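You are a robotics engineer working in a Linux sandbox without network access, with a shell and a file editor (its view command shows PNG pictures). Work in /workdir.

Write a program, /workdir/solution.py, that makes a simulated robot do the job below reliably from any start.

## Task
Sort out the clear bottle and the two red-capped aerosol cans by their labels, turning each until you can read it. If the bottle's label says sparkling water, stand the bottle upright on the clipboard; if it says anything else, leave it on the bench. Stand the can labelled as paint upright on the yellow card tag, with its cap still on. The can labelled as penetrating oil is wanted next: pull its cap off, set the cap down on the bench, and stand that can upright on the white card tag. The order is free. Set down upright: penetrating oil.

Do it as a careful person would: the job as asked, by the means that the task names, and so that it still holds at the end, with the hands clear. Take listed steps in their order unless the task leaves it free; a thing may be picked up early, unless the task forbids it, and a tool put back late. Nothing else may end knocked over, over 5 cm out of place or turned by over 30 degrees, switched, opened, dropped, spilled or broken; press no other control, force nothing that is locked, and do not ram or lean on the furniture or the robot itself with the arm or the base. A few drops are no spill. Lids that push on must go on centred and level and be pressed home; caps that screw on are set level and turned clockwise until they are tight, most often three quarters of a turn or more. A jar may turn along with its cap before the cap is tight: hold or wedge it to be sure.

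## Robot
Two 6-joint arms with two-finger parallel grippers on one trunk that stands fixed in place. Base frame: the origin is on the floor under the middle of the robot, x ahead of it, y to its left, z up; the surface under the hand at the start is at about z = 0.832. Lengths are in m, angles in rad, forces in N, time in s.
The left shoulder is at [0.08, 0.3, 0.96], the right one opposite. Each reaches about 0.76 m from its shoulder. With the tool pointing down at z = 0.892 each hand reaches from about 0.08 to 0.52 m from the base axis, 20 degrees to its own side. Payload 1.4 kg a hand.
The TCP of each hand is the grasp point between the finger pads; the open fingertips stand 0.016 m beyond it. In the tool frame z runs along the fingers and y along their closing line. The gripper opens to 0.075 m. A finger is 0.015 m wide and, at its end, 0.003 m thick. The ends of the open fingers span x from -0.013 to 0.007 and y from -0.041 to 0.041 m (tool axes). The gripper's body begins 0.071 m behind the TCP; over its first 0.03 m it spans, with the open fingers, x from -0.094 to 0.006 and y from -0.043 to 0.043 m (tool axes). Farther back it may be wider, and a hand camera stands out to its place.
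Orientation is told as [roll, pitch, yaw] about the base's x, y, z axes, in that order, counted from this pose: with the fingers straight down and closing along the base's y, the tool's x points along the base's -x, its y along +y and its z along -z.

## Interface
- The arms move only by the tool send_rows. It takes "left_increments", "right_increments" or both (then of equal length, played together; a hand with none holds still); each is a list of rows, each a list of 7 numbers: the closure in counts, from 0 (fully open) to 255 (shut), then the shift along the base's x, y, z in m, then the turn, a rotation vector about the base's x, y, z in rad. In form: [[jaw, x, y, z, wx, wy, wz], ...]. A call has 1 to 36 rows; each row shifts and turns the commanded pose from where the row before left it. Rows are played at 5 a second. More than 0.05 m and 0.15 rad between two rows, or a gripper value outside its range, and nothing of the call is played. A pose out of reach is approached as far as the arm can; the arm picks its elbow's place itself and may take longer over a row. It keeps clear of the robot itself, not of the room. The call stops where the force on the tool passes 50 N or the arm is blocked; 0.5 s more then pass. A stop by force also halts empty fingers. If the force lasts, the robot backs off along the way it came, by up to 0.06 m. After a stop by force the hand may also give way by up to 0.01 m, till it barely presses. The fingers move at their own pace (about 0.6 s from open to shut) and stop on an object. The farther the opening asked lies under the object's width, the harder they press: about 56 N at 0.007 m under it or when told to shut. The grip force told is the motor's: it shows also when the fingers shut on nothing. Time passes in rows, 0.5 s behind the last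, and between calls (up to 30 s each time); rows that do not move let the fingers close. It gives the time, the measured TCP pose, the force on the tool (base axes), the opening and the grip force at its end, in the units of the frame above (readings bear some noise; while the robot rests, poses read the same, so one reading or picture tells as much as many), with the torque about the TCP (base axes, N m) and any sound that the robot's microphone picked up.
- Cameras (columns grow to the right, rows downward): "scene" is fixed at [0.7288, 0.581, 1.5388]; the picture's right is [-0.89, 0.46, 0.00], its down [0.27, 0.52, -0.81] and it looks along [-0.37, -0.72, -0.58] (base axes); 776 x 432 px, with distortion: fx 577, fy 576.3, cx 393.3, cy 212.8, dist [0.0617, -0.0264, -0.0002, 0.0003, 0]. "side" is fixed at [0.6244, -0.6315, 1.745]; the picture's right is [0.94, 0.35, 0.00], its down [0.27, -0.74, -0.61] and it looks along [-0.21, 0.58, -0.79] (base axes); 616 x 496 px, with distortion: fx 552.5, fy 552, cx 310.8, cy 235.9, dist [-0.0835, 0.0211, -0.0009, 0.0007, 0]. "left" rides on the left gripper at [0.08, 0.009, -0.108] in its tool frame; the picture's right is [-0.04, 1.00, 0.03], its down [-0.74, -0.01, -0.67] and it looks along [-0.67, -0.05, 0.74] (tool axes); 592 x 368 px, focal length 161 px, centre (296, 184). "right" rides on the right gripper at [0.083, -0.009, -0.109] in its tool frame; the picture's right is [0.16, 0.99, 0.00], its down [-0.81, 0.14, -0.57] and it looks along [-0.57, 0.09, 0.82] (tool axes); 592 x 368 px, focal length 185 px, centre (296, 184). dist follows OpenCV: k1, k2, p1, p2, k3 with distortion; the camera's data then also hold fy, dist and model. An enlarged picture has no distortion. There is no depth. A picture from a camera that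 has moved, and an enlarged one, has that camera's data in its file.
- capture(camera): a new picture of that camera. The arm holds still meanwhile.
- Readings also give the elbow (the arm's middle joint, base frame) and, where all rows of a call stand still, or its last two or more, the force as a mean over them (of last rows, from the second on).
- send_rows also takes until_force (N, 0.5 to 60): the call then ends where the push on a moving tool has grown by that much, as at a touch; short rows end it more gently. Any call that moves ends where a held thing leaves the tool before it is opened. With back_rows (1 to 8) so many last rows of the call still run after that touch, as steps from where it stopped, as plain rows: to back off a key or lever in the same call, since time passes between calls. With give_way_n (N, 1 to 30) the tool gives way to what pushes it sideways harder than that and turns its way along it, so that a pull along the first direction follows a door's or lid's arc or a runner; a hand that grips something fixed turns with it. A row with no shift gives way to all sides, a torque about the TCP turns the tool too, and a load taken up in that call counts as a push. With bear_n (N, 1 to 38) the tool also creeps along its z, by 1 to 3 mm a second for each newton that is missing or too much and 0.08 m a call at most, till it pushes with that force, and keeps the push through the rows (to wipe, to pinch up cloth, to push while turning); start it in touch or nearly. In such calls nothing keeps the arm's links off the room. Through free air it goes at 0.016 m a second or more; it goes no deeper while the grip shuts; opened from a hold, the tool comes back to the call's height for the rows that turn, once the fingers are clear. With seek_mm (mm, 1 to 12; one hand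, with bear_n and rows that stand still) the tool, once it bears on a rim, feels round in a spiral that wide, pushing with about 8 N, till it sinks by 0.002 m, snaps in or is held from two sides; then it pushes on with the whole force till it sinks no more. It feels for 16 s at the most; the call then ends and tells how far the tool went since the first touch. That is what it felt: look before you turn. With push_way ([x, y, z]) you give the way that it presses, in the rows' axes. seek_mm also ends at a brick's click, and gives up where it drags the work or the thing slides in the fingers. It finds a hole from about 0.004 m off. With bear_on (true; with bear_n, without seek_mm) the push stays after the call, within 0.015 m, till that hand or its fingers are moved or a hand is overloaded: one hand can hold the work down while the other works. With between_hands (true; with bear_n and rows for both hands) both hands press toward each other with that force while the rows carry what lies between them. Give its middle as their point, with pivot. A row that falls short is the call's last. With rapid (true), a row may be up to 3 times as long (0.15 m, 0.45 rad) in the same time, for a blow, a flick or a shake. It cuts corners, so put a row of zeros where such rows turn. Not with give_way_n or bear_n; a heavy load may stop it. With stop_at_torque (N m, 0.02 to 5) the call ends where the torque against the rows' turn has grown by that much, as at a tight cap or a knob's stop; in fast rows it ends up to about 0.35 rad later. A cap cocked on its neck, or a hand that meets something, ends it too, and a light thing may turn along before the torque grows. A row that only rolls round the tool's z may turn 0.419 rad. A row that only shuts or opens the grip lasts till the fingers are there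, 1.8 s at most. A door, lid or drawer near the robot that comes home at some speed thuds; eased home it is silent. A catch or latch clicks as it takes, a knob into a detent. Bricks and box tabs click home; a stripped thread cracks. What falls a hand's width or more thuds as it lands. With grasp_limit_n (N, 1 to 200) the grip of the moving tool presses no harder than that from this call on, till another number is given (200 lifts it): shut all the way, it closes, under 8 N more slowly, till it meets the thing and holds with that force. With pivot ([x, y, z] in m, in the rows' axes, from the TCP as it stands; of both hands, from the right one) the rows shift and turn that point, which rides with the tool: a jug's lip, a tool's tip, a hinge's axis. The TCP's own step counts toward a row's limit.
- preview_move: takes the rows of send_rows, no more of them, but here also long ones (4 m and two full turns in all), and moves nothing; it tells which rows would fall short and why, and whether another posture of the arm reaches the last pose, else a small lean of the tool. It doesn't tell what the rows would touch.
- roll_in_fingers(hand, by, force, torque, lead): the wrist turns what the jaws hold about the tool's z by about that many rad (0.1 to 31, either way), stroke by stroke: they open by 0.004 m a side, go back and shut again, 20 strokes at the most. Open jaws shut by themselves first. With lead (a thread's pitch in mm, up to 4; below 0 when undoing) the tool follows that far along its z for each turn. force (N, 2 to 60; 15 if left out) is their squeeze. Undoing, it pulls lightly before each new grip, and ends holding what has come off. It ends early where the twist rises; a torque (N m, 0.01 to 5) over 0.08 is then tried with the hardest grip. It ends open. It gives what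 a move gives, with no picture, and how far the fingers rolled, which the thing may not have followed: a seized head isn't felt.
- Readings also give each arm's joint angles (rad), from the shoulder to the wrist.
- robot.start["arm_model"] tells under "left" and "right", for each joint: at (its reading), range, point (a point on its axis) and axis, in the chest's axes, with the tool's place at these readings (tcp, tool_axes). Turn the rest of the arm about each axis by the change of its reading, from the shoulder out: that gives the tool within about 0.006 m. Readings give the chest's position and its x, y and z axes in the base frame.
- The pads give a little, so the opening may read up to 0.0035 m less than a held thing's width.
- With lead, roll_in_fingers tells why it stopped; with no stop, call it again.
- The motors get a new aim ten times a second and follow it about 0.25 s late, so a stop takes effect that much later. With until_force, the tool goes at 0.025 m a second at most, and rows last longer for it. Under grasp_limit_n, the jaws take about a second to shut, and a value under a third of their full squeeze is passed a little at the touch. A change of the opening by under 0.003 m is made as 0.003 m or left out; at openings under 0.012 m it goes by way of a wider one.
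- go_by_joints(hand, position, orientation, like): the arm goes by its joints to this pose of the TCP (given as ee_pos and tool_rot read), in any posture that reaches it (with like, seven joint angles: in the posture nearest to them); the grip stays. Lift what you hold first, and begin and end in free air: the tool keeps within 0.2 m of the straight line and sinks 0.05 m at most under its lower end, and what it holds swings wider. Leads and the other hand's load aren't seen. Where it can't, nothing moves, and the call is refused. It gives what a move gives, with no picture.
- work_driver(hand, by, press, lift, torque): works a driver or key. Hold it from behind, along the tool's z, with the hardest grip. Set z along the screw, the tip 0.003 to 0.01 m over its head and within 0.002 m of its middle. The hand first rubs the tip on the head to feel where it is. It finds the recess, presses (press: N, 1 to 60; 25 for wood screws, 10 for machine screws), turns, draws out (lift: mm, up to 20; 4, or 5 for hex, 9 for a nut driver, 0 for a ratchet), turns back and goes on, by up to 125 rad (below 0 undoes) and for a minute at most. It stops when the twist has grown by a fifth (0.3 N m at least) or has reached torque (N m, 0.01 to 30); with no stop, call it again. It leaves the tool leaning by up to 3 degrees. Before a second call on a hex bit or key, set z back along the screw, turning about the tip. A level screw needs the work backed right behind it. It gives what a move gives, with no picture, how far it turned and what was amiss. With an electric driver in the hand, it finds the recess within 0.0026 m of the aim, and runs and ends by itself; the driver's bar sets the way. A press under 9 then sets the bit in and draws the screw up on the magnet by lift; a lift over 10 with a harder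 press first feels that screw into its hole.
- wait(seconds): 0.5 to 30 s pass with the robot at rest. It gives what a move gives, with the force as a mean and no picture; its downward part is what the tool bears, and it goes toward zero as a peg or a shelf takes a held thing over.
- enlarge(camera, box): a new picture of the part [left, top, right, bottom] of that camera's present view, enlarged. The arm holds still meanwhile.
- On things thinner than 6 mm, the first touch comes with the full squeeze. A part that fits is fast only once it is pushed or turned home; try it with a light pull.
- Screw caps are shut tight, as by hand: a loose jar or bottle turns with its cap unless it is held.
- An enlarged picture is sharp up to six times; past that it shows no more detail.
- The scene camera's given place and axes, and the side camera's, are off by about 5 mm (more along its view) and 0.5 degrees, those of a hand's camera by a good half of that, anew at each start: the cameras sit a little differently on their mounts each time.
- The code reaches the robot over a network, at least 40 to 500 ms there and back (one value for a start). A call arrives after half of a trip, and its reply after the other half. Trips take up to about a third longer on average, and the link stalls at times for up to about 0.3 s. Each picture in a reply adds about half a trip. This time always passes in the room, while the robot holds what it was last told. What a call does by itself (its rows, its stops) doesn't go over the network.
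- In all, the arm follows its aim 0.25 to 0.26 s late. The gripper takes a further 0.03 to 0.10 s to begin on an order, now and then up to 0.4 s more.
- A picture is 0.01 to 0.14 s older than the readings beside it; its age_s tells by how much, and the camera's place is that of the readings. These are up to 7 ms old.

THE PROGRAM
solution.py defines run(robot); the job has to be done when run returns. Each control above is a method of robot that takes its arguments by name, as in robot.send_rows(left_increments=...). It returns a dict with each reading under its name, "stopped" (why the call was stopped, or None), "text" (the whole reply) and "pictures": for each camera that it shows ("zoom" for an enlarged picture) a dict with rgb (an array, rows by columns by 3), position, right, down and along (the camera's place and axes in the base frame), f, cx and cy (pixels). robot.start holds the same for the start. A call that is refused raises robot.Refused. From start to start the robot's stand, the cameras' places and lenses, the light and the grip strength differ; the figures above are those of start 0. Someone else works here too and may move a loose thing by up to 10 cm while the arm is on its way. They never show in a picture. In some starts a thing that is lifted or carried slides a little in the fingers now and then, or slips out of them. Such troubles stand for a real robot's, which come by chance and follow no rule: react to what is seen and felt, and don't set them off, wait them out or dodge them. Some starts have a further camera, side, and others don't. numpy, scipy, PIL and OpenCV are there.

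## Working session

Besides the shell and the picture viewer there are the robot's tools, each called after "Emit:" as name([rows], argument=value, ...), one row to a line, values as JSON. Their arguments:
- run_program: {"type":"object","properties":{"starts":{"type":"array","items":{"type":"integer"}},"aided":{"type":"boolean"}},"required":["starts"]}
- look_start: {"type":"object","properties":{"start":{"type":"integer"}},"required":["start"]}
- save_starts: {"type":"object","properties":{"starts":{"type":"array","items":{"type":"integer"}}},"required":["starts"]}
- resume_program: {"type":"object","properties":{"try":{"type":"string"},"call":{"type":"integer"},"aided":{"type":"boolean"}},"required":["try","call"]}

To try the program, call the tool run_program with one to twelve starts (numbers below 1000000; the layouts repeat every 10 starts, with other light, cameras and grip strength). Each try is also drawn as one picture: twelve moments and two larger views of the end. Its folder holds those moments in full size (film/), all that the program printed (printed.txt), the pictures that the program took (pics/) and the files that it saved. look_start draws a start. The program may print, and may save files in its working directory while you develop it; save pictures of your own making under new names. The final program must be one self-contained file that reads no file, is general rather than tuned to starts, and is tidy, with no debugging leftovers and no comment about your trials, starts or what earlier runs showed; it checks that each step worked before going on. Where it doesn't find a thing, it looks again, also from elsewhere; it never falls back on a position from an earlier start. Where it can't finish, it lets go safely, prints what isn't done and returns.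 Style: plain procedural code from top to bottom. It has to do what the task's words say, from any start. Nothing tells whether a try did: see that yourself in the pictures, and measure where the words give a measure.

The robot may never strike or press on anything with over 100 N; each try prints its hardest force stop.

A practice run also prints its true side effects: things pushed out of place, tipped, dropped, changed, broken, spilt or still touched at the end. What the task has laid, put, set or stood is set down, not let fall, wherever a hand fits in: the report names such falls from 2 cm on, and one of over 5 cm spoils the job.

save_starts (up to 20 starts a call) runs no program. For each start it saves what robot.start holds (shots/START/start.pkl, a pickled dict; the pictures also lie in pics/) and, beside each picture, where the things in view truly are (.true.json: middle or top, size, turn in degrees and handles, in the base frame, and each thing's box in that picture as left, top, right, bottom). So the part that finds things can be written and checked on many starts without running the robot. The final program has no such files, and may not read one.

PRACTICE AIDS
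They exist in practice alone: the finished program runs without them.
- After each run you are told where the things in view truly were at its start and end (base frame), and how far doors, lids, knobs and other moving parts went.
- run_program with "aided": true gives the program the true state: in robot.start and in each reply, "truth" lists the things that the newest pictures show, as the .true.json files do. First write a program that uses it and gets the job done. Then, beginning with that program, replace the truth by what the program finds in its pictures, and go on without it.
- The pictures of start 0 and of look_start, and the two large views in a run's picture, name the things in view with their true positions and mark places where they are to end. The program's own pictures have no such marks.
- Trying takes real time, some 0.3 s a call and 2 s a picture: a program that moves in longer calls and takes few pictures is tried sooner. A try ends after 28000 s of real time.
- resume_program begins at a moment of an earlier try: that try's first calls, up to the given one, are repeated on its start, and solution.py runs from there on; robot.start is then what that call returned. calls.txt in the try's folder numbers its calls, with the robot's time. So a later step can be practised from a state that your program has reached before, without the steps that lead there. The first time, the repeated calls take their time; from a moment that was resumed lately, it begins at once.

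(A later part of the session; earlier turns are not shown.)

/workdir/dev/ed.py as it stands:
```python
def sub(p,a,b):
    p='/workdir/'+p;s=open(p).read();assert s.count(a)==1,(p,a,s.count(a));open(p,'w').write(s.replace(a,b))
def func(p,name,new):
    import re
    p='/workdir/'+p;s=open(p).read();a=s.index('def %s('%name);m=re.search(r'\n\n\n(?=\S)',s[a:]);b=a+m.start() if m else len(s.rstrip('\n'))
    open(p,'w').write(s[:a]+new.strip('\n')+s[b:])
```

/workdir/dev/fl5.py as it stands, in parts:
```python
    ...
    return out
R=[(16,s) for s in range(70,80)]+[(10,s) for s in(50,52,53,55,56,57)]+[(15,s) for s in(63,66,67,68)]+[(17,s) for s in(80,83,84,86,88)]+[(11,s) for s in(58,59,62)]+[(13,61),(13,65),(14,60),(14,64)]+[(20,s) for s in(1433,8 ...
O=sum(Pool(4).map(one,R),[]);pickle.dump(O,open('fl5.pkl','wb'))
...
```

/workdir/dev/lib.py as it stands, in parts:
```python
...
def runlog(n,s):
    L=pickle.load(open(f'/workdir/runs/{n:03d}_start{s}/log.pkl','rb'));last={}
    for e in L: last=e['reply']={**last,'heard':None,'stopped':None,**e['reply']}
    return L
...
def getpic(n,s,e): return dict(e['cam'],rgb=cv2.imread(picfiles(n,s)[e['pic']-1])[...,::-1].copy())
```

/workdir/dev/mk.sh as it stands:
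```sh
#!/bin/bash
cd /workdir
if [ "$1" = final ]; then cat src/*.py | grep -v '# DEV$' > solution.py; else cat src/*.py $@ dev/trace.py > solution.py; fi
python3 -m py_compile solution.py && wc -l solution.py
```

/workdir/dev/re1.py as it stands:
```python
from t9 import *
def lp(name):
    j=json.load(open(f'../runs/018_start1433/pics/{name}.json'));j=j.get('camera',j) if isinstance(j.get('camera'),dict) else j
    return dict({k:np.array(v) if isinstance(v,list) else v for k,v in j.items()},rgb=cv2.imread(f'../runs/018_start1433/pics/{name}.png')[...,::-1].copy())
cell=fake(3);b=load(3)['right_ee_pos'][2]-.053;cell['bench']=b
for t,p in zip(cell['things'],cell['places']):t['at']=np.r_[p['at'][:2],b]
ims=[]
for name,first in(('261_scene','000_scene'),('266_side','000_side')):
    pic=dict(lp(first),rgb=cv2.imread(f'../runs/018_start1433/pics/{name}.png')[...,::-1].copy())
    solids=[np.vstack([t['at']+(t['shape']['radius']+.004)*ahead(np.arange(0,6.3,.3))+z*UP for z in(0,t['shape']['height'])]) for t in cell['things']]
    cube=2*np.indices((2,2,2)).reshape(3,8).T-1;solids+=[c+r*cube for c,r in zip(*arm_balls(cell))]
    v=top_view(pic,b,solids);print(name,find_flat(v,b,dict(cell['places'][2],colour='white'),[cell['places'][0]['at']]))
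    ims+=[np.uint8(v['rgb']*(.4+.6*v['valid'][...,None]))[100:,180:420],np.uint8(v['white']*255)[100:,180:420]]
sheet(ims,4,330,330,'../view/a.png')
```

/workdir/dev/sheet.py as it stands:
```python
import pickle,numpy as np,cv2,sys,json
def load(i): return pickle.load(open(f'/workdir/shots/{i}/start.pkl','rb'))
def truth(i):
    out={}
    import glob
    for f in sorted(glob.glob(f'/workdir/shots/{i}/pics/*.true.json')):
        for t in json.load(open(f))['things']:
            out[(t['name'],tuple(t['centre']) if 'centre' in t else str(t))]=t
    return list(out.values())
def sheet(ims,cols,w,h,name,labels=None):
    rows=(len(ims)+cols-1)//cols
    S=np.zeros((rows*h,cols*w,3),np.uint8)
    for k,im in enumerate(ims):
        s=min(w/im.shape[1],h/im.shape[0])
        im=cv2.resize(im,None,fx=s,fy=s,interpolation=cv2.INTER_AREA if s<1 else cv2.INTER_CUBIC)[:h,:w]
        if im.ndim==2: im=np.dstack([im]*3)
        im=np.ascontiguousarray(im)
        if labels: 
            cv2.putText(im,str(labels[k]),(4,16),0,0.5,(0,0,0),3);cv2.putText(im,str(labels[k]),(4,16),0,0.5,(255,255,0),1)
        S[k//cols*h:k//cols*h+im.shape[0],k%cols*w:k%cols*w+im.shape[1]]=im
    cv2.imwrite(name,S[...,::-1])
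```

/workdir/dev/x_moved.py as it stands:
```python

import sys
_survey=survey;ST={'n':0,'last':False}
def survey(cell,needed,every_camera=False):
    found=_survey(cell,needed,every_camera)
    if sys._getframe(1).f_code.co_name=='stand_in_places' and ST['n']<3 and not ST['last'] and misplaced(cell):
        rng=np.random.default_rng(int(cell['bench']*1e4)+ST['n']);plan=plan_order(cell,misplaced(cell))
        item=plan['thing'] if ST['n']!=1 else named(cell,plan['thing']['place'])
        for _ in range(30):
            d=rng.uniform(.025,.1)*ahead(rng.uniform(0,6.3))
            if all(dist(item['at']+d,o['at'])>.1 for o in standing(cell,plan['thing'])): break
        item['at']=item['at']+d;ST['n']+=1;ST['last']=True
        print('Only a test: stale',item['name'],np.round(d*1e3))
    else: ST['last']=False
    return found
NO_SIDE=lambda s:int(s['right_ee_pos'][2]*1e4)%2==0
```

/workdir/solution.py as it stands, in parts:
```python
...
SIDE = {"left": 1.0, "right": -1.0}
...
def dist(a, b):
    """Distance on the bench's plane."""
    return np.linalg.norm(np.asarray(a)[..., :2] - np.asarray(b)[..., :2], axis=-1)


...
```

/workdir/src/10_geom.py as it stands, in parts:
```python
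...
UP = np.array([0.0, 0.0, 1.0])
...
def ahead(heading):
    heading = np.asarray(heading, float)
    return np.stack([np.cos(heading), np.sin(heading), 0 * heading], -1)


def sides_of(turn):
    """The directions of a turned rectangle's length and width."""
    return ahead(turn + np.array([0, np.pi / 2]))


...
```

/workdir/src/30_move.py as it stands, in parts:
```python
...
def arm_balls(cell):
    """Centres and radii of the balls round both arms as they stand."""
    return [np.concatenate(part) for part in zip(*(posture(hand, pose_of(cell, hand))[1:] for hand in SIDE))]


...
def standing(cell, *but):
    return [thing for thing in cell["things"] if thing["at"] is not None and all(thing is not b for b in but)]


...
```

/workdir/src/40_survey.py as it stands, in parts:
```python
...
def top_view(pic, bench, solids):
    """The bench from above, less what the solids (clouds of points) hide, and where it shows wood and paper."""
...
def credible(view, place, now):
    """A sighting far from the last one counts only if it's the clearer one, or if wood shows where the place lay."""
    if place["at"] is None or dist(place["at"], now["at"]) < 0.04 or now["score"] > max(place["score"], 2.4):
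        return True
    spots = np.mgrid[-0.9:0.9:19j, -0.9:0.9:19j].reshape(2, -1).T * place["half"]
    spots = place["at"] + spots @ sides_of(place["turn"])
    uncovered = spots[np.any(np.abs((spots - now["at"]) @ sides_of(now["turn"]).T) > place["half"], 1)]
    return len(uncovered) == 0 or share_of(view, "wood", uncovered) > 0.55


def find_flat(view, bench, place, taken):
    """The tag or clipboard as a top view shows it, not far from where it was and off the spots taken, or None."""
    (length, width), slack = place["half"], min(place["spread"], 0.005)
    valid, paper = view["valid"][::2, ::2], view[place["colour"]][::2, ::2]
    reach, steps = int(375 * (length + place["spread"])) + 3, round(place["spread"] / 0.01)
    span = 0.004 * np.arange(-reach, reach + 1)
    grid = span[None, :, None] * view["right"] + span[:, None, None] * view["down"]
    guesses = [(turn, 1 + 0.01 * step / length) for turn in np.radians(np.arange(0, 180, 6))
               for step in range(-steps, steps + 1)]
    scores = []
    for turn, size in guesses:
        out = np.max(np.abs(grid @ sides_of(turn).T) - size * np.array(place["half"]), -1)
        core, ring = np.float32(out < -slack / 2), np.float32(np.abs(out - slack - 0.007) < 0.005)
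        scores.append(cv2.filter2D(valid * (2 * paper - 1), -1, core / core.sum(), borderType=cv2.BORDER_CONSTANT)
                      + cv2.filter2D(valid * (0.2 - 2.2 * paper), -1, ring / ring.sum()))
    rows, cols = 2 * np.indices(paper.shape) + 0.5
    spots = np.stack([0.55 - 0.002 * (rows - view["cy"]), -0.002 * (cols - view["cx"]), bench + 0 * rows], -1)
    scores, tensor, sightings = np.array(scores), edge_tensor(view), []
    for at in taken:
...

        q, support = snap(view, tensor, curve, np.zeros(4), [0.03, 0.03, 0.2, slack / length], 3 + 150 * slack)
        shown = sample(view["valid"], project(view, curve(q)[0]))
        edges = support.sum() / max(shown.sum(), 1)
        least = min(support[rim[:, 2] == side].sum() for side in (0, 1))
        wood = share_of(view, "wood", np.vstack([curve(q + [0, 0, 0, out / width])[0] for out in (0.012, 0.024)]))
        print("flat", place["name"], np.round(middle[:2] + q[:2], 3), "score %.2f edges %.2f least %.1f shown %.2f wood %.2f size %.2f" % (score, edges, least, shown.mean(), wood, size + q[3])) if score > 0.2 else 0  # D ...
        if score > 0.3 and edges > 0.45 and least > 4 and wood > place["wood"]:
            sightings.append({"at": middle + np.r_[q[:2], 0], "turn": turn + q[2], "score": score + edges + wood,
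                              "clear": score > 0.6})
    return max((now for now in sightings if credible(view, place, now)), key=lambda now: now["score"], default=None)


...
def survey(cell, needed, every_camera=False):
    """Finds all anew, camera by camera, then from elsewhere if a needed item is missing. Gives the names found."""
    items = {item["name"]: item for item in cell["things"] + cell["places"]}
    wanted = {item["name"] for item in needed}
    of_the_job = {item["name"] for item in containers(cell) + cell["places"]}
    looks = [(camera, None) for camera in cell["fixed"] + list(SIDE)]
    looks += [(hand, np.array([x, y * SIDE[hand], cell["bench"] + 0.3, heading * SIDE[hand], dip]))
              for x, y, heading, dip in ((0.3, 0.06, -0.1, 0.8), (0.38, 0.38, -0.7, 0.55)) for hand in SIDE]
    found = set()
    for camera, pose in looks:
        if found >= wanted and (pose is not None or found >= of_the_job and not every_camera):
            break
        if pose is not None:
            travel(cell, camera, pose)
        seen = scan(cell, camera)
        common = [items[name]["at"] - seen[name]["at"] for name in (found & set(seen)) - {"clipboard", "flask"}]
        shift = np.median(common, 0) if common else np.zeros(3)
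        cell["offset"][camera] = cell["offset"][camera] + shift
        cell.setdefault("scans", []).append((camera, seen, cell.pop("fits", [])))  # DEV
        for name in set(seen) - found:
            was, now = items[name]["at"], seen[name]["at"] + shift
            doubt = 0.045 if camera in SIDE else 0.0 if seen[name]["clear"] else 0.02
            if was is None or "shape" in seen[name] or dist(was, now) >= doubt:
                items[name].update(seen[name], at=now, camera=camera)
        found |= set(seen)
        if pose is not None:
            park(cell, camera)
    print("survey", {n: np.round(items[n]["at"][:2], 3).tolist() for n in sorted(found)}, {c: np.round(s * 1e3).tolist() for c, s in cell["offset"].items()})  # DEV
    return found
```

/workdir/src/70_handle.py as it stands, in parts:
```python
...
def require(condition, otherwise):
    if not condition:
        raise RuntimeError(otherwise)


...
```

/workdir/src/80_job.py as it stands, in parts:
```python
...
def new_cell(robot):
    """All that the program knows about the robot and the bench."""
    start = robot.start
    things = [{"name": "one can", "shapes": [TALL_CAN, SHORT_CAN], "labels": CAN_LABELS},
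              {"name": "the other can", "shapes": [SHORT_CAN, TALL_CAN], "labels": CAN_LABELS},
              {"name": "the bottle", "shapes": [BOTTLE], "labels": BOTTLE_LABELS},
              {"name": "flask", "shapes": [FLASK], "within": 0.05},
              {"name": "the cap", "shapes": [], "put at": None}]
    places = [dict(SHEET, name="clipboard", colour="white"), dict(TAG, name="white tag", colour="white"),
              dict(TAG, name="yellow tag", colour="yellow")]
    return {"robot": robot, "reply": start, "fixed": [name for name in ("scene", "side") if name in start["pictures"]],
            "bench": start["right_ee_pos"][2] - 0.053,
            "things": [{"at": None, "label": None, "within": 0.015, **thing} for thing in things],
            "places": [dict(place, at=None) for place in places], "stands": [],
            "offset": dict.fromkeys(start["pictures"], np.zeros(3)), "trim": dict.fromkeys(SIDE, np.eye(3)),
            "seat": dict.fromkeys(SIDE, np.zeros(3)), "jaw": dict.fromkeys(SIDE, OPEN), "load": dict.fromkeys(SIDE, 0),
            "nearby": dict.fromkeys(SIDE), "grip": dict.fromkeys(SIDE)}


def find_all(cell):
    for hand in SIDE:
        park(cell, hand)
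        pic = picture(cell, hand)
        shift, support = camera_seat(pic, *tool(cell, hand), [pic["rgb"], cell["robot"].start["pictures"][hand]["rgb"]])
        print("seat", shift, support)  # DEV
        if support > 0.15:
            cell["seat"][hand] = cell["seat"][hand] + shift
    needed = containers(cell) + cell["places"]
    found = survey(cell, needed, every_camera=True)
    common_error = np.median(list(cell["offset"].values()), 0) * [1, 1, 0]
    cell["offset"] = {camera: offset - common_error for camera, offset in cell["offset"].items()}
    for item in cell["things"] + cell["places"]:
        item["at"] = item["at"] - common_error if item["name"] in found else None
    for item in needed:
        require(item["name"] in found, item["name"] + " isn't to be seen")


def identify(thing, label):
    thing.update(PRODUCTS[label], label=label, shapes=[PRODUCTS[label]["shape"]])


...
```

```bash
cd /workdir/dev; python3 - <<'E'
from ed import *
P='src/40_survey.py'
sub(P,'''        for name in set(seen) - found:
''','''        overruled = {place["name"] for place in cell["places"] if place["name"] in found & set(seen)
                     and camera not in SIDE and seen[place["name"]]["score"] > place["score"]
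                     and dist(seen[place["name"]]["at"] + shift, place["at"]) > 0.06}
        for name in (set(seen) - found) | overruled:
''')
E
sed -i "s/dict(cell\['places'\]\[2\],colour='white')/dict(cell['places'][2],colour='white',score=2.2)/" re1.py; python3 re1.py; python3 t9.py 0 3 7 | cut -c1-150; cd ..; dev/mk.sh final; awk 'length>120 {print FILENAME": "FNR}' solution.py; grep -nE "DEV|HOOK|truth|open\(" solution.py; python3 -m pyflakes solution.py 2>&1 | head; cp solution.py dev/final_v2.py; dev/mk.sh dev/x_moved.py
```

```text
261_scene None
flat w [0.3 0.1] score 0.83 edges 0.63 least 16.3 shown 0.64 wood 0.37 size 1.04
266_side None
L 0
   20 58 spray left (52,6|10) (57,0|-20) (61,-11|-60) 26s
   40 43 water right (52,17|20) (46,11|1) (38,0|0) (34,-11|39) (45,-22|50) (48,-34|10) 8s
   2 2 penet left (45,-9|-70) (43,-7|-70) (40,3|-70) 2s
   uncap 10 right (40,3|85) (40,4|-95)
L 3
   6 11 water right (48,-8|40) (55,-17|49) (55,-30|40) 26s
   3 6 spray right (57,10|10) (57,8|10) (67,-3|10) 7s
   3 3 penet left (51,24|-20) (49,20|-20) (44,8|-10) 2s
   uncap 8 right (44,7|90) (44,9|-90)
L 7
   4 14 spray left (50,6|-40) (52,3|-50) (60,-8|-60) 24s
   4 11 penet left (51,24|-40) (47,18|-50) (38,6|-70) 6s
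   8 8 water right (45,-8|30) (49,-19|30) (47,-32|30) 2s
   uncap 8 right (38,5|90) (38,7|-90)
1393 solution.py
python3.13: No module named pyflakes
1465 solution.py
```

Emit:
run_program(starts=[87,82,90], aided=true)

```text
start 87: the program ran to its end; ended at 498 s after 357 calls; force stops 0; side effects: none; picture: runs/021_start87/film.png
truly, at the start (base frame, m): water bottle middle [0.451, -0.083, 0.945], turned 8.0 degrees; clipboard middle [0.471, -0.329, 0.848], turned 80.0 degrees; spray can middle [0.502, 0.062, 0.928], turned -175.0 degrees; bundle tag middle [0.609, -0.08, 0.839], turned 87.0 degrees; penetrating oil can middle [0.513, 0.243, 0.919], turned 10.0 degrees; bundle tag middle [0.385, 0.061, 0.839], turned 87.0 degrees; lid middle [0.513, 0.243, 0.991], turned 10.0 degrees; lid middle [0.451, -0.083, 1.048], turned 8.0 degrees; thin straight rod inner bend middle [0.581, 0.242, 0.841], turned to 0.0 degrees (shut 0.0, open 50.0); thin straight rod middle [0.586, 0.339, 0.841], turned -3.0 degrees; thin straight rod middle bend middle [0.581, 0.23, 0.841], turned to 0.0 degrees (shut 0.0, open 50.0); thin straight rod outer bend middle [0.58, 0.218, 0.841], turned to 0.0 degrees (shut 0.0, open 50.0); rusty thin straight rod middle [0.62, 0.332, 0.841], turned -3.0 degrees; rusty thin straight rod inner bend middle [0.616, 0.235, 0.841], turned to -0.0 degrees (shut 0.0, open 50.0); rusty thin straight rod middle bend middle [0.615, 0.223, 0.841], turned to -0.0 degrees (shut 0.0, open 50.0); rusty thin straight rod outer bend middle [0.615, 0.211, 0.841], turned to -0.0 degrees (shut 0.0, open 50.0)
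truly, at the end (base frame, m): water bottle middle [0.486, -0.335, 0.949], turned -34.0 degrees; clipboard middle [0.471, -0.329, 0.848], turned 80.0 degrees; spray can middle [0.606, -0.083, 0.929], turned -175.0 degrees; bundle tag middle [0.609, -0.08, 0.839], turned 87.0 degrees; penetrating oil can middle [0.372, 0.071, 0.92], turned -22.0 degrees; bundle tag middle [0.386, 0.061, 0.839], turned 87.0 degrees; lid middle [0.486, -0.335, 1.053], turned -34.0 degrees; lid middle [0.51, 0.247, 0.861], turned 29.0 degrees; lid middle [0.606, -0.083, 1.012], turned -175.0 degrees; thin straight rod inner bend middle [0.581, 0.242, 0.841], turned to 0.0 degrees (shut 0.0, open 50.0); thin straight rod middle bend middle [0.581, 0.23, 0.841], turned to 0.0 degrees (shut 0.0, open 50.0); thin straight rod outer bend middle [0.58, 0.218, 0.841], turned to 0.0 degrees (shut 0.0, open 50.0); thin straight rod middle [0.586, 0.339, 0.841], turned -3.0 degrees
truly, parts that move: thin straight rod inner bend turns from 0 (shut) to 50 (open) degrees: 0 at the start, 0 to 0 on the way, 0 at the end; thin straight rod middle bend turns from 0 (shut) to 50 (open) degrees: 0 at the start, 0 to 0 on the way, 0 at the end; thin straight rod outer bend turns from 0 (shut) to 50 (open) degrees: 0 at the start, 0 to 0 on the way, 0 at the end; rusty thin straight rod inner bend turns from 0 (shut) to 50 (open) degrees: -0 at the start, -0 to -0 on the way, -0 at the end; rusty thin straight rod middle bend turns from 0 (shut) to 50 (open) degrees: -0 at the start, -0 to -0 on the way, -0 at the end; rusty thin straight rod outer bend turns from 0 (shut) to 50 (open) degrees: -0 at the start, -0 to -0 on the way, -0 at the end; thin straight rod leg turns from 0 (shut) to 50 (open)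 degrees: 0 at the start, 0 to 0 on the way, 0 at the end; rusty thin straight rod leg turns from 0 (shut) to 50 (open) degrees: -0 at the start, -0 to -0 on the way, -0 at the end
Only a test: stale the bottle [-60.  15.   0.]
Trouble: the bottle seems to have moved
Only a test: stale yellow tag [ 49. -69.   0.]
Trouble: yellow tag seems to have moved
Only a test: stale the other can [-12.  26.   0.]
Trouble: the other can seems to have moved

start 82: the program ran to its end; ended at 537 s after 341 calls; force stops 0; side effects: none; picture: runs/021_start82/film.png
truly, at the start (base frame, m): water bottle middle [0.475, -0.022, 0.948], turned 20.0 degrees; clipboard middle [0.526, -0.255, 0.85], turned 80.0 degrees; spray can middle [0.548, 0.194, 0.931], turned 175.0 degrees; bundle tag middle [0.653, 0.013, 0.842], turned 92.0 degrees; penetrating oil can middle [0.505, 0.336, 0.922], turned 1.0 degrees; bundle tag middle [0.418, 0.134, 0.842], turned 92.0 degrees; lid middle [0.505, 0.336, 0.994], turned 1.0 degrees; lid middle [0.548, 0.194, 1.014], turned 175.0 degrees; thin straight rod leg middle [0.603, 0.21, 0.844], turned to 0.0 degrees (shut 0.0, open 50.0); thin straight rod middle [0.594, 0.428, 0.844], turned 2.0 degrees; rusty thin straight rod middle bend middle [0.634, 0.314, 0.844], turned to -0.0 degrees (shut 0.0, open 50.0); rusty thin straight rod inner bend middle [0.633, 0.326, 0.844], turned to -0.0 degrees (shut 0.0, open 50.0); lid middle [0.475, -0.022, 1.051], turned 20.0 degrees; rusty thin straight rod leg middle [0.638, 0.206, 0.844], turned to -0.0 degrees (shut 0.0, open 50.0); rusty thin straight rod middle [0.629, 0.423, 0.844], turned 2.0 degrees; thin straight rod inner bend middle [0.668, 0.322, 0.844], turned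 to 0.0 degrees (shut 0.0, open 50.0)
truly, at the end (base frame, m): water bottle middle [0.529, -0.256, 0.952], turned 20.0 degrees; clipboard middle [0.526, -0.255, 0.85], turned 80.0 degrees; spray can middle [0.647, 0.007, 0.932], turned 176.0 degrees; bundle tag middle [0.653, 0.012, 0.842], turned 92.0 degrees; penetrating oil can middle [0.418, 0.131, 0.923], turned -39.0 degrees; bundle tag middle [0.418, 0.134, 0.842], turned 92.0 degrees; lid middle [0.529, -0.256, 1.055], turned 20.0 degrees; lid middle [0.462, 0.315, 0.864], turned 31.0 degrees
truly, parts that move: thin straight rod leg turns from 0 (shut) to 50 (open) degrees: 0 at the start, 0 to 0 on the way, 0 at the end; rusty thin straight rod middle bend turns from 0 (shut) to 50 (open) degrees: -0 at the start, -0 to -0 on the way, -0 at the end; rusty thin straight rod inner bend turns from 0 (shut) to 50 (open) degrees: -0 at the start, -0 to -0 on the way, -0 at the end; rusty thin straight rod leg turns from 0 (shut) to 50 (open) degrees: -0 at the start, -0 to -0 on the way, -0 at the end; thin straight rod inner bend turns from 0 (shut) to 50 (open) degrees: 0 at the start, 0 to 0 on the way, 0 at the end; thin straight rod leg turns from 0 (shut) to 50 (open) degrees: 0 at the start, 0 to 0 on the way, 0 at the end; thin straight rod leg turns from 0 (shut) to 50 (open) degrees: 0 at the start, 0 to 0 on the way, 0 at the end; thin straight rod outer bend turns from 0 (shut) to 50 (open) degrees: 0 at the start, 0 to 0 on the way, 0 at the end
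Only a test: stale the bottle [22. 16.  0.]
Trouble: the bottle seems to have moved
Only a test: stale yellow tag [-20. -18.   0.]
Only a test: stale the other can [-35. -21.   0.]
Trouble: the other can seems to have moved

start 90: the program ran to its end; ended at 1099 s after 927 calls; force stops 0; side effects: none; picture: runs/021_start90/film.png
truly, at the start (base frame, m): water bottle middle [0.52, 0.176, 0.938], turned -7.0 degrees; clipboard middle [0.483, -0.344, 0.841], turned 66.0 degrees; spray can middle [0.524, 0.061, 0.921], turned -169.0 degrees; bundle tag middle [0.618, -0.116, 0.832], turned 84.0 degrees; penetrating oil can middle [0.451, -0.095, 0.912], turned 6.0 degrees; bundle tag middle [0.403, 0.038, 0.832], turned 84.0 degrees; thin straight rod middle [0.593, 0.346, 0.835], turned 5.0 degrees; thin straight rod inner bend middle [0.601, 0.249, 0.835], turned to -0.0 degrees (shut 0.0, open 50.0); thin straight rod middle bend middle [0.602, 0.237, 0.835], turned to 0.0 degrees (shut 0.0, open 50.0); thin straight rod outer bend middle [0.603, 0.225, 0.835], turned to 0.0 degrees (shut 0.0, open 50.0); lid middle [0.52, 0.176, 1.042], turned -7.0 degrees; lid middle [0.451, -0.095, 0.984], turned 6.0 degrees; vacuum flask middle [0.299, -0.529, 0.958], turned -131.0 degrees; rusty thin straight rod middle [0.654, 0.294, 0.835], turned -6.0 degrees; rusty thin straight rod inner bend middle [0.644, 0.198, 0.835], turned to -0.0 degrees (shut 0.0, open 50.0); rusty thin straight rod middle bend middle [0.642, 0.186, 0.835], turned to -0.0 degrees (shut 0.0, open 50.0)
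truly, at the end (base frame, m): water bottle middle [0.499, -0.341, 0.942], turned -6.0 degrees; clipboard middle [0.483, -0.344, 0.841], turned 66.0 degrees; spray can middle [0.621, -0.129, 0.922], turned 122.0 degrees; bundle tag middle [0.618, -0.116, 0.832], turned 84.0 degrees; penetrating oil can middle [0.399, 0.033, 0.913], turned 9.0 degrees; bundle tag middle [0.403, 0.038, 0.832], turned 84.0 degrees; flask cup middle [0.299, -0.529, 1.064], turned -131.0 degrees; lid middle [0.499, -0.341, 1.046], turned -6.0 degrees; vacuum flask middle [0.299, -0.529, 0.958], turned -131.0 degrees; lid middle [0.444, -0.096, 0.854], turned -62.0 degrees; lid middle [0.621, -0.129, 1.005], turned 122.0 degrees
truly, parts that move: thin straight rod inner bend turns from 0 (shut) to 50 (open) degrees: -0 at the start, -0 to -0 on the way, -0 at the end; thin straight rod middle bend turns from 0 (shut) to 50 (open) degrees: 0 at the start, 0 to 0 on the way, 0 at the end; thin straight rod outer bend turns from 0 (shut) to 50 (open) degrees: 0 at the start, 0 to 0 on the way, 0 at the end; rusty thin straight rod inner bend turns from 0 (shut) to 50 (open) degrees: -0 at the start, -0 to -0 on the way, -0 at the end; rusty thin straight rod middle bend turns from 0 (shut) to 50 (open) degrees: -0 at the start, -0 to -0 on the way, -0 at the end; rusty thin straight rod leg turns from 0 (shut) to 50 (open) degrees: -0 at the start, -0 to -0 on the way, -0 at the end; thin straight rod leg turns from 0 (shut) to 50 (open) degrees: 0 at the start, 0 to 0 on the way, 0 at the end; rusty thin straight rod outer bend turns from 0 (shut) to 50 (open) degrees: -0 at the start, -0 to -0 on the way, -0 at the end
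Only a test: stale one can [ 73. -17.   0.]
Trouble: one can seems to have moved
Only a test: stale clipboard [-60.  15.   0.]
Trouble: clipboard seems to have moved
Only a test: stale the other can [ 49. -69.   0.]
Trouble: the other can seems to have moved
Trouble: stopped in row 1 (right hand): the held thing left the tool; the commanded pose is now the measured o
```

```bash
cd /workdir; for s in 87 90; do grep -nE "^(survey|carry|uncap|Trouble|Only|hover|movecap|vantage|Nothing)" runs/021_start$s/trace.txt | sed -E "s/'flask': \[[^]]*\], //; s/\} \{.*//; s/'//g" | cut -c1-210 | tail -42; echo =====; done
```

```text
70:survey {clipboard: [0.479, -0.363], one can: [0.505, 0.042], the bottle: [0.452, -0.108], the other can: [0.515, 0.228], white tag: [0.383, 0.04], yellow tag: [0.611, -0.105]
108:survey {clipboard: [0.486, -0.349], one can: [0.512, 0.056], the bottle: [0.458, -0.093], the other can: [0.522, 0.243], white tag: [0.389, 0.054], yellow tag: [0.618, -0.091]
109:Only a test: stale the bottle [-60.  15.   0.]
110:carry one can left 3 [[512.0, 56.0, -40.0], [560.0, -20.0, -50.0], [618.0, -91.0, -50.0]]
128:Trouble: the bottle seems to have moved
146:survey {clipboard: [0.486, -0.349], one can: [0.512, 0.056], the bottle: [0.458, -0.093], the other can: [0.522, 0.243], white tag: [0.389, 0.054], yellow tag: [0.618, -0.091]
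147:carry the bottle right 9 [[458.0, -93.0, -10.0], [460.0, -220.0, -30.0], [486.0, -349.0, -50.0]]
221:hover [[-4.0, -7.0, 0.0], [-6.0, 12.0, 0.0]]
244:survey {clipboard: [0.486, -0.349], one can: [0.512, 0.056], the bottle: [0.493, -0.363], the other can: [0.522, 0.243], white tag: [0.389, 0.054], yellow tag: [0.618, -0.091]
245:Only a test: stale yellow tag [ 49. -69.   0.]
246:carry one can right 4 [[512.0, 56.0, 0.0], [560.0, -60.0, 0.0], [667.0, -160.0, 0.0]]
262:Trouble: yellow tag seems to have moved
278:survey {clipboard: [0.486, -0.349], one can: [0.512, 0.056], the bottle: [0.494, -0.363], the other can: [0.522, 0.243], white tag: [0.389, 0.054], yellow tag: [0.618, -0.091]
279:carry one can left 3 [[512.0, 56.0, -40.0], [540.0, -20.0, -40.0], [618.0, -91.0, -40.0]]
345:hover [[0.0, -9.0, 0.0], [-2.0, -1.0, 0.0]]
384:survey {clipboard: [0.49, -0.35], one can: [0.618, -0.104], the bottle: [0.494, -0.363], the other can: [0.522, 0.243], white tag: [0.389, 0.054], yellow tag: [0.618, -0.091]
385:Only a test: stale the other can [-12.  26.   0.]
386:carry the other can left 4 [[510.0, 269.0, -30.0], [460.0, 160.0, -40.0], [389.0, 54.0, -70.0]]
402:Trouble: the other can seems to have moved
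434:survey {clipboard: [0.49, -0.35], one can: [0.618, -0.104], the bottle: [0.494, -0.363], the other can: [0.522, 0.243], white tag: [0.389, 0.054], yellow tag: [0.618, -0.091]
435:carry the other can left 4 [[522.0, 243.0, -40.0], [440.0, 140.0, -60.0], [389.0, 54.0, -70.0]]
502:hover [[5.0, -9.0, 0.0]]
541:survey {clipboard: [0.49, -0.35], one can: [0.618, -0.104], the bottle: [0.494, -0.363], the other can: [0.375, 0.064], white tag: [0.389, 0.054], yellow tag: [0.618, -0.091]
572:survey {clipboard: [0.49, -0.35], one can: [0.618, -0.104], the bottle: [0.494, -0.363], the other can: [0.375, 0.064], white tag: [0.389, 0.054], yellow tag: [0.618, -0.091]
573:uncap right 7 [ 90. -90.] 5 [ 0.5141  0.249   0.8563 -0.6981  0.8   ]
709:survey {clipboard: [0.49, -0.35], one can: [0.618, -0.104], the bottle: [0.494, -0.363], the other can: [0.378, 0.065], white tag: [0.389, 0.054], yellow tag: [0.618, -0.091]
744:survey {clipboard: [0.49, -0.35], one can: [0.618, -0.104], the bottle: [0.494, -0.363], the cap: [0.519, 0.247], the other can: [0.378, 0.065], white tag: [0.389, 0.054], yellow tag: [0.618, -0.091]
779:survey {clipboard: [0.49, -0.35], one can: [0.618, -0.104], the bottle: [0.494, -0.363], the cap: [0.519, 0.247], the other can: [0.378, 0.065], white tag: [0.389, 0.054], yellow tag: [0.618, -0.091]
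=====
554:hover [[-2.0, 4.0, 0.0]]
578:survey {clipboard: [0.491, -0.349], one can: [0.621, -0.131], the bottle: [0.563, -0.376], the other can: [0.451, -0.097], white tag: [0.401, 0.033], yellow tag: [0.615, -0.119]
579:carry the other can left 2 [[451.0, -97.0, -70.0], [400.0, -20.0, -70.0], [401.0, 33.0, -70.0]]
644:hover [[0.0, 7.0, 0.0]]
668:survey {clipboard: [0.491, -0.349], one can: [0.621, -0.131], the bottle: [0.563, -0.376], the other can: [0.398, 0.029], white tag: [0.401, 0.033], yellow tag: [0.615, -0.119]
669:carry the bottle right 22 [[563.0, -376.0, 10.0], [520.0, -340.0, 10.0], [491.0, -349.0, 10.0]]
729:hover [[-3.0, 1.0, 0.0]]
753:survey {clipboard: [0.562, -0.373], one can: [0.621, -0.131], the bottle: [0.49, -0.348], the other can: [0.398, 0.029], white tag: [0.401, 0.033], yellow tag: [0.615, -0.119]
754:carry the bottle right 2 [[490.0, -348.0, -40.0], [520.0, -360.0, -40.0], [562.0, -373.0, -40.0]]
815:hover [[-1.0, 4.0, 0.0]]
838:survey {clipboard: [0.491, -0.349], one can: [0.621, -0.131], the bottle: [0.558, -0.375], the other can: [0.398, 0.029], white tag: [0.401, 0.033], yellow tag: [0.615, -0.119]
839:carry the bottle right 22 [[558.0, -375.0, 10.0], [520.0, -340.0, 10.0], [491.0, -349.0, 10.0]]
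899:hover [[-2.0, 2.0, 0.0]]
923:survey {clipboard: [0.562, -0.373], one can: [0.621, -0.131], the bottle: [0.489, -0.349], the other can: [0.398, 0.029], white tag: [0.401, 0.033], yellow tag: [0.615, -0.119]
924:carry the bottle right 2 [[489.0, -349.0, -40.0], [520.0, -360.0, -40.0], [562.0, -373.0, -40.0]]
984:hover [[-2.0, 4.0, 0.0]]
1008:survey {clipboard: [0.491, -0.349], one can: [0.621, -0.131], the bottle: [0.563, -0.375], the other can: [0.398, 0.029], white tag: [0.401, 0.033], yellow tag: [0.615, -0.119]
1009:carry the bottle right 22 [[563.0, -375.0, 10.0], [520.0, -340.0, 10.0], [491.0, -349.0, 10.0]]
1062:Trouble: stopped in row 1 (right hand): the held thing left the tool; the commanded pose is now the measured one
1081:survey {clipboard: [0.491, -0.349], one can: [0.621, -0.131], the bottle: [0.571, -0.374], the other can: [0.398, 0.029], white tag: [0.401, 0.033], yellow tag: [0.615, -0.119]
1082:carry the bottle right 44 [[571.0, -374.0, 10.0], [540.0, -340.0, 10.0], [491.0, -349.0, 10.0]]
1142:hover [[-3.0, 4.0, 0.0]]
1165:survey {clipboard: [0.562, -0.373], one can: [0.621, -0.131], the bottle: [0.483, -0.349], the other can: [0.398, 0.029], white tag: [0.401, 0.033], yellow tag: [0.615, -0.119]
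1166:carry the bottle right 2 [[483.0, -349.0, -40.0], [520.0, -360.0, -40.0], [562.0, -373.0, -40.0]]
1227:hover [[-2.0, 5.0, 0.0]]
1250:survey {clipboard: [0.491, -0.349], one can: [0.621, -0.131], the bottle: [0.559, -0.375], the other can: [0.398, 0.029], white tag: [0.401, 0.033], yellow tag: [0.615, -0.119]
1251:carry the bottle right 22 [[559.0, -375.0, 10.0], [520.0, -340.0, 10.0], [491.0, -349.0, 10.0]]
1323:survey {clipboard: [0.491, -0.349], one can: [0.621, -0.131], the bottle: [0.556, -0.372], the other can: [0.398, 0.029], white tag: [0.401, 0.033], yellow tag: [0.615, -0.119]
1324:carry the bottle right 22 [[556.0, -372.0, 10.0], [520.0, -340.0, 10.0], [491.0, -349.0, 10.0]]
1383:hover [[-1.0, 3.0, 0.0]]
1407:survey {clipboard: [0.562, -0.373], one can: [0.621, -0.131], the bottle: [0.49, -0.348], the other can: [0.398, 0.029], white tag: [0.401, 0.033], yellow tag: [0.615, -0.119]
1408:carry the bottle right 2 [[490.0, -348.0, -40.0], [520.0, -360.0, -40.0], [562.0, -373.0, -40.0]]
1468:hover [[-2.0, 5.0, 0.0]]
1492:survey {clipboard: [0.491, -0.349], one can: [0.621, -0.131], the bottle: [0.564, -0.374], the other can: [0.398, 0.029], white tag: [0.401, 0.033], yellow tag: [0.615, -0.119]
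1493:carry the bottle right 22 [[564.0, -374.0, 10.0], [520.0, -340.0, 10.0], [491.0, -349.0, 10.0]]
1553:hover [[-3.0, 2.0, 0.0]]
1577:survey {clipboard: [0.491, -0.349], one can: [0.621, -0.131], the bottle: [0.497, -0.347], the other can: [0.398, 0.029], white tag: [0.401, 0.033], yellow tag: [0.615, -0.119]
1592:survey {clipboard: [0.491, -0.349], one can: [0.621, -0.131], the bottle: [0.497, -0.347], the other can: [0.398, 0.029], white tag: [0.401, 0.033], yellow tag: [0.615, -0.119]
1593:uncap left 10 [-80. 100.] 9 [ 0.4435 -0.1037  0.8562  0.6981  0.8   ]
1715:survey {clipboard: [0.491, -0.349], one can: [0.621, -0.131], the bottle: [0.497, -0.347], the other can: [0.399, 0.029], white tag: [0.401, 0.033], yellow tag: [0.615, -0.119]
1732:survey {clipboard: [0.491, -0.349], one can: [0.621, -0.131], the bottle: [0.497, -0.348], the cap: [0.445, -0.099], the other can: [0.399, 0.029], white tag: [0.401, 0.033], yellow tag: [0.615, -0.119]
1749:survey {clipboard: [0.491, -0.349], one can: [0.621, -0.131], the bottle: [0.497, -0.348], the cap: [0.445, -0.099], the other can: [0.399, 0.029], white tag: [0.401, 0.033], yellow tag: [0.615, -0.119]
=====
```

```bash
cd /workdir; sed -n '730,753p;816,838p' runs/021_start90/trace.txt | grep -E "flat clip|capture"; cd dev; cat > fl4.py <<'E'
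import lib
from t9 import *
n,s=int(sys.argv[1]),int(sys.argv[2]);ims=[]
L=runlog(n,s)
W=[e for e in L if e['name']=='capture' and 'survey' in e['stack'] and e['args']['camera']=='scene']
W=[e for e in W if (b:=L[min(e['n']+8,len(L)-1)]['cell']['things'][2]['at']) is not None and dist(b,[.49,-.349])<.02]
for e in (W[0],W[-1]):
    cell=dict(L[min(e['n']+8,len(L)-1)]['cell'],reply=e['reply']);pic=getpic(n,s,e);b=cell['bench']
    solids=[np.vstack([t['at']+(t['shape']['radius']+.004)*ahead(np.arange(0,6.3,.3))+z*UP for z in(0,t['shape']['height'])]) for t in standing(cell)]
    cube=2*np.indices((2,2,2)).reshape(3,8).T-1
    solids+=[c+r*cube for c,r in zip(*arm_balls(cell))]
    v=top_view(pic,b,solids)
    a=np.uint8(v['rgb']*(.6+.4*v['valid'][...,None])).copy();w=np.uint8(np.dstack([v['wood'],v['white'],v['white']])*255*(.6+.4*v['valid'][...,None])).copy()
    ims+=[a,w];find_flat(v,b,dict(cell['places'][0],at=None),[])
sheet(ims,2,661,341,'../view/a.png')
E
python3 fl4.py 21 90
```

```text
  #377 capture scene survey<survey<stand_in_places<attempt
flat clipboard [ 0.487 -0.354] score 0.80 edges 0.68 least 71.8 shown 0.83 wood 1.00 size 1.07
flat clipboard [ 0.559 -0.378] score 0.68 edges 0.80 least 63.4 shown 0.62 wood 1.00 size 0.81
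flat clipboard [ 0.415 -0.316] score 0.45 edges 0.44 least 27.1 shown 0.58 wood 0.95 size 0.81
  #425 capture scene survey<survey<stand_in_places<attempt
flat clipboard [ 0.487 -0.354] score 0.73 edges 0.69 least 72.4 shown 0.83 wood 1.00 size 1.07
flat clipboard [ 0.421 -0.317] score 0.47 edges 0.62 least 52.6 shown 0.75 wood 0.82 size 0.81
flat clipboard [ 0.544 -0.396] score 0.39 edges 0.57 least 29.7 shown 0.64 wood 0.87 size 0.86
flat clipboard [ 0.6 -0.4] score 0.67 edges 0.80 least 62.2 shown 0.61 wood 1.00 size 0.81
flat clipboard [ 0.5 -0.4] score 0.58 edges 0.75 least 60.0 shown 0.65 wood 0.86 size 1.07
flat clipboard [ 0.6 -0.4] score 0.37 edges 0.23 least 16.0 shown 0.78 wood 0.79 size 0.86
flat clipboard [ 0.5 -0.4] score 0.78 edges 0.68 least 72.0 shown 0.83 wood 1.00 size 1.07
flat clipboard [ 0.6 -0.4] score 0.66 edges 0.80 least 61.3 shown 0.61 wood 1.00 size 0.81
flat clipboard [ 0.4 -0.3] score 0.45 edges 0.53 least 29.8 shown 0.55 wood 0.69 size 0.86
```

View /workdir/view/a.png

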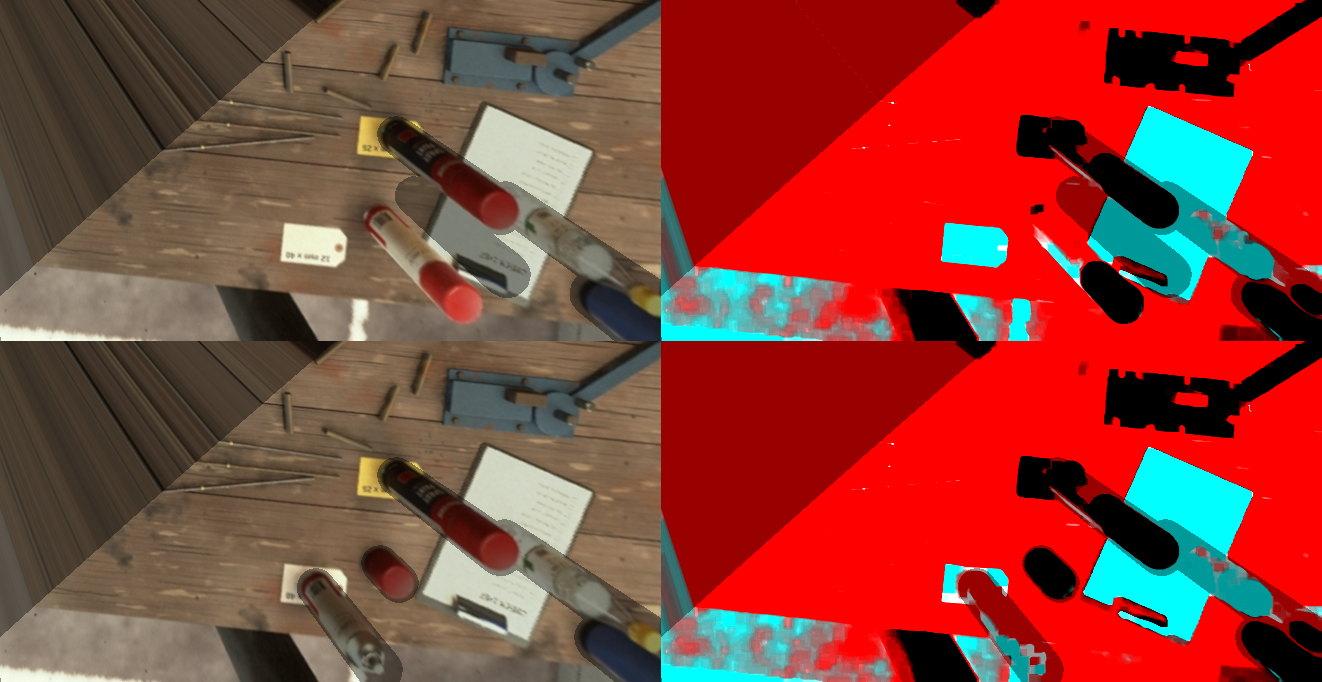

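```bash
cd /workdir/dev; python3 - <<'E'
from ed import *
P='src/40_survey.py'
sub(P,'''    """A sighting far from the last one counts only if it's the clearer one, or if wood shows where the place lay."""
    if place["at"] is None or dist(place["at"], now["at"]) < 0.04 or now["score"] > max(place["score"], 2.4):
        return True
    spots = np.mgrid[-0.9:0.9:19j, -0.9:0.9:19j].reshape(2, -1).T * place["half"]
    spots = place["at"] + spots @ sides_of(place["turn"])
    uncovered = spots[np.any(np.abs((spots - now["at"]) @ sides_of(now["turn"]).T) > place["half"], 1)]
''','''    """A sighting far from a settled place counts only if bare wood shows where that has lain."""
    if not place["settled"] or dist(place["at"], now["at"]) < 0.04:
        return True
    half = place["size"] * np.array(place["half"])
    spots = place["at"] + (np.mgrid[-0.9:0.9:19j, -0.9:0.9:19j].reshape(2, -1).T * half) @ sides_of(place["turn"])
    uncovered = spots[np.any(np.abs((spots - now["at"]) @ sides_of(now["turn"]).T) > half, 1)]
''')
sub(P,'''    guesses = [(turn, 1 + 0.01 * step / length) for turn in np.radians(np.arange(0, 180, 6))
               for step in range(-steps, steps + 1)]
    scores = []
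''','''    sizes = [place["size"]] if place["settled"] and steps else 1 + 0.01 * np.arange(-steps, steps + 1) / length
    guesses, scores = [(turn, size) for turn in np.radians(np.arange(0, 180, 6)) for size in sizes], []
''')
sub(P,'''            sightings.append({"at": middle + np.r_[q[:2], 0], "turn": turn + q[2], "score": score + edges + wood,
                              "clear": score > 0.6})
''','''            sightings.append({"at": middle + np.r_[q[:2], 0], "turn": turn + q[2], "size": size, "clear": score > 0.6,
                              "score": score * (size + q[3]) ** 2 + edges + wood})
''')
sub(P,'''                     and camera not in SIDE and seen[place["name"]]["score"] > place["score"]
''','''                     and camera not in SIDE and seen[place["name"]]["score"] > place["score"]
''')
sub('src/80_job.py','''[dict(place, at=None) for place in places]''','''[dict(place, at=None, settled=False) for place in places]''')
sub('src/80_job.py','''        require(item["name"] in found, item["name"] + " isn't to be seen")


def identify''','''        require(item["name"] in found, item["name"] + " isn't to be seen")
    for place in cell["places"]:
        place["settled"] = True


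def identify''')
E
sed -i 's/for s in(1433,81,85,87,89)\]/for s in(1433,81,85,87,89)]+[(21,s) for s in(82,87,90)]/' fl5.py; python3 fl5.py; sed -n '495,516p' ../runs/021_start87/trace.txt | cut -c1-130
```

```text
  #231 t351 l d-30,-45,2 p388,54,131.5 r-70,15.3,-0.1 L3.2 F3,-0,-1 g63.8 carry<stand_in_places   
  #232 capture left look_for_slide<carry<stand_in_places<attempt
slide -1.5 likeness 0.67
  #233 enlarge scene measure<look_from_outside<carry<stand_in_places
fit scene [(0.175, np.float64(0.24), 0.27, 1.0)] [-4.  3.  5.] [1.9 0.7]
  #234 enlarge side measure<look_from_outside<carry<stand_in_places
fit side [(0.175, np.float64(0.61), 0.97, 1.0)] [ 3. -4. -2.] [ 0.1 -1.8]
hover [[5.0, -9.0, 0.0]]
  #235 t354 l d-3,9,-22 p389,52,114.0 r-70,15.2,0.2 L3.2 F-0,0,1 g63.8 carry<stand_in_places   
  #236 t355 l d-6,4,-20 p386,53,106.5 r-70,16.3,-0.9 L0.0 F-2,-0,1 g63.8 bear<set_down   
  #237 t356 l d-2,1,-4 p386,53,106.4 r-70,16.4,-0.9 L-0.7 F2,-1,0 g63.8 bear<set_down   
  #238 t358 l d2,-1,6 p386,53,106.5 r-70,16.1,-0.9 L0.3 F-0,0,2 g63.8 bear<set_down   
  #239 t360 l d0,0,0 p386,53,106.3 r-70,16.1,-0.9 L0.3 F-1,-1,1 g74.8 set_jaws<let_go   
  #240 t362 l d-29,80,20 p358,133,121.8 r-69,17.2,-0.3 L0.0 F3,-1,-1 g74.8 let_go<carry   
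  #241 t364 l d0,0,190 p334,141,328.0 r-70,14.0,-0.6 L0.0 F-3,-2,-4 g74.8 travel<park   
  #242 t368 l d-95,129,-38 p242,270,289.2 r-14,51.4,0.4 L0.0 F0,3,-4 g74.8 travel<park   
  #243 capture scene survey<survey<stand_in_places<attempt
  #244 enlarge scene measure<find_standing<scan<survey
fit scene [(0.198, np.float64(0.55), 1.0, 1.0)] [-0. -9. -7.] [0.4 0.8]
  #245 enlarge scene measure<find_standing<scan<survey
fit scene [(0.175, np.float64(0.63), 0.97, 1.0)] [-6. 24. 14.] [-0.2  0.3]
  #246 enlarge scene measure<find_standing<scan<surveymultiprocessing.pool.RemoteTraceback: 
"""
Traceback (most recent call last):
  File "/workdir/dev/fl5.py", line 22, in one
    f=lib.find_flat(v,b,p,[]);T=true['clipboard']
  File "/workdir/src/40_survey.py", line 118, in find_flat
    sizes = [place["size"]] if place["settled"] and steps else 1 + 0.01 * np.arange(-steps, steps + 1) / length
                               ~~~~~^^^^^^^^^^^
KeyError: 'settled'
"""

The above exception was the direct cause of the following exception:

Traceback (most recent call last):
  File "/workdir/dev/fl5.py", line 26, in <module>
    O=sum(Pool(4).map(one,R),[]);pickle.dump(O,open('fl5.pkl','wb'))
          ~~~~~~~~~~~^^^^^^^
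KeyError: 'settled'
```

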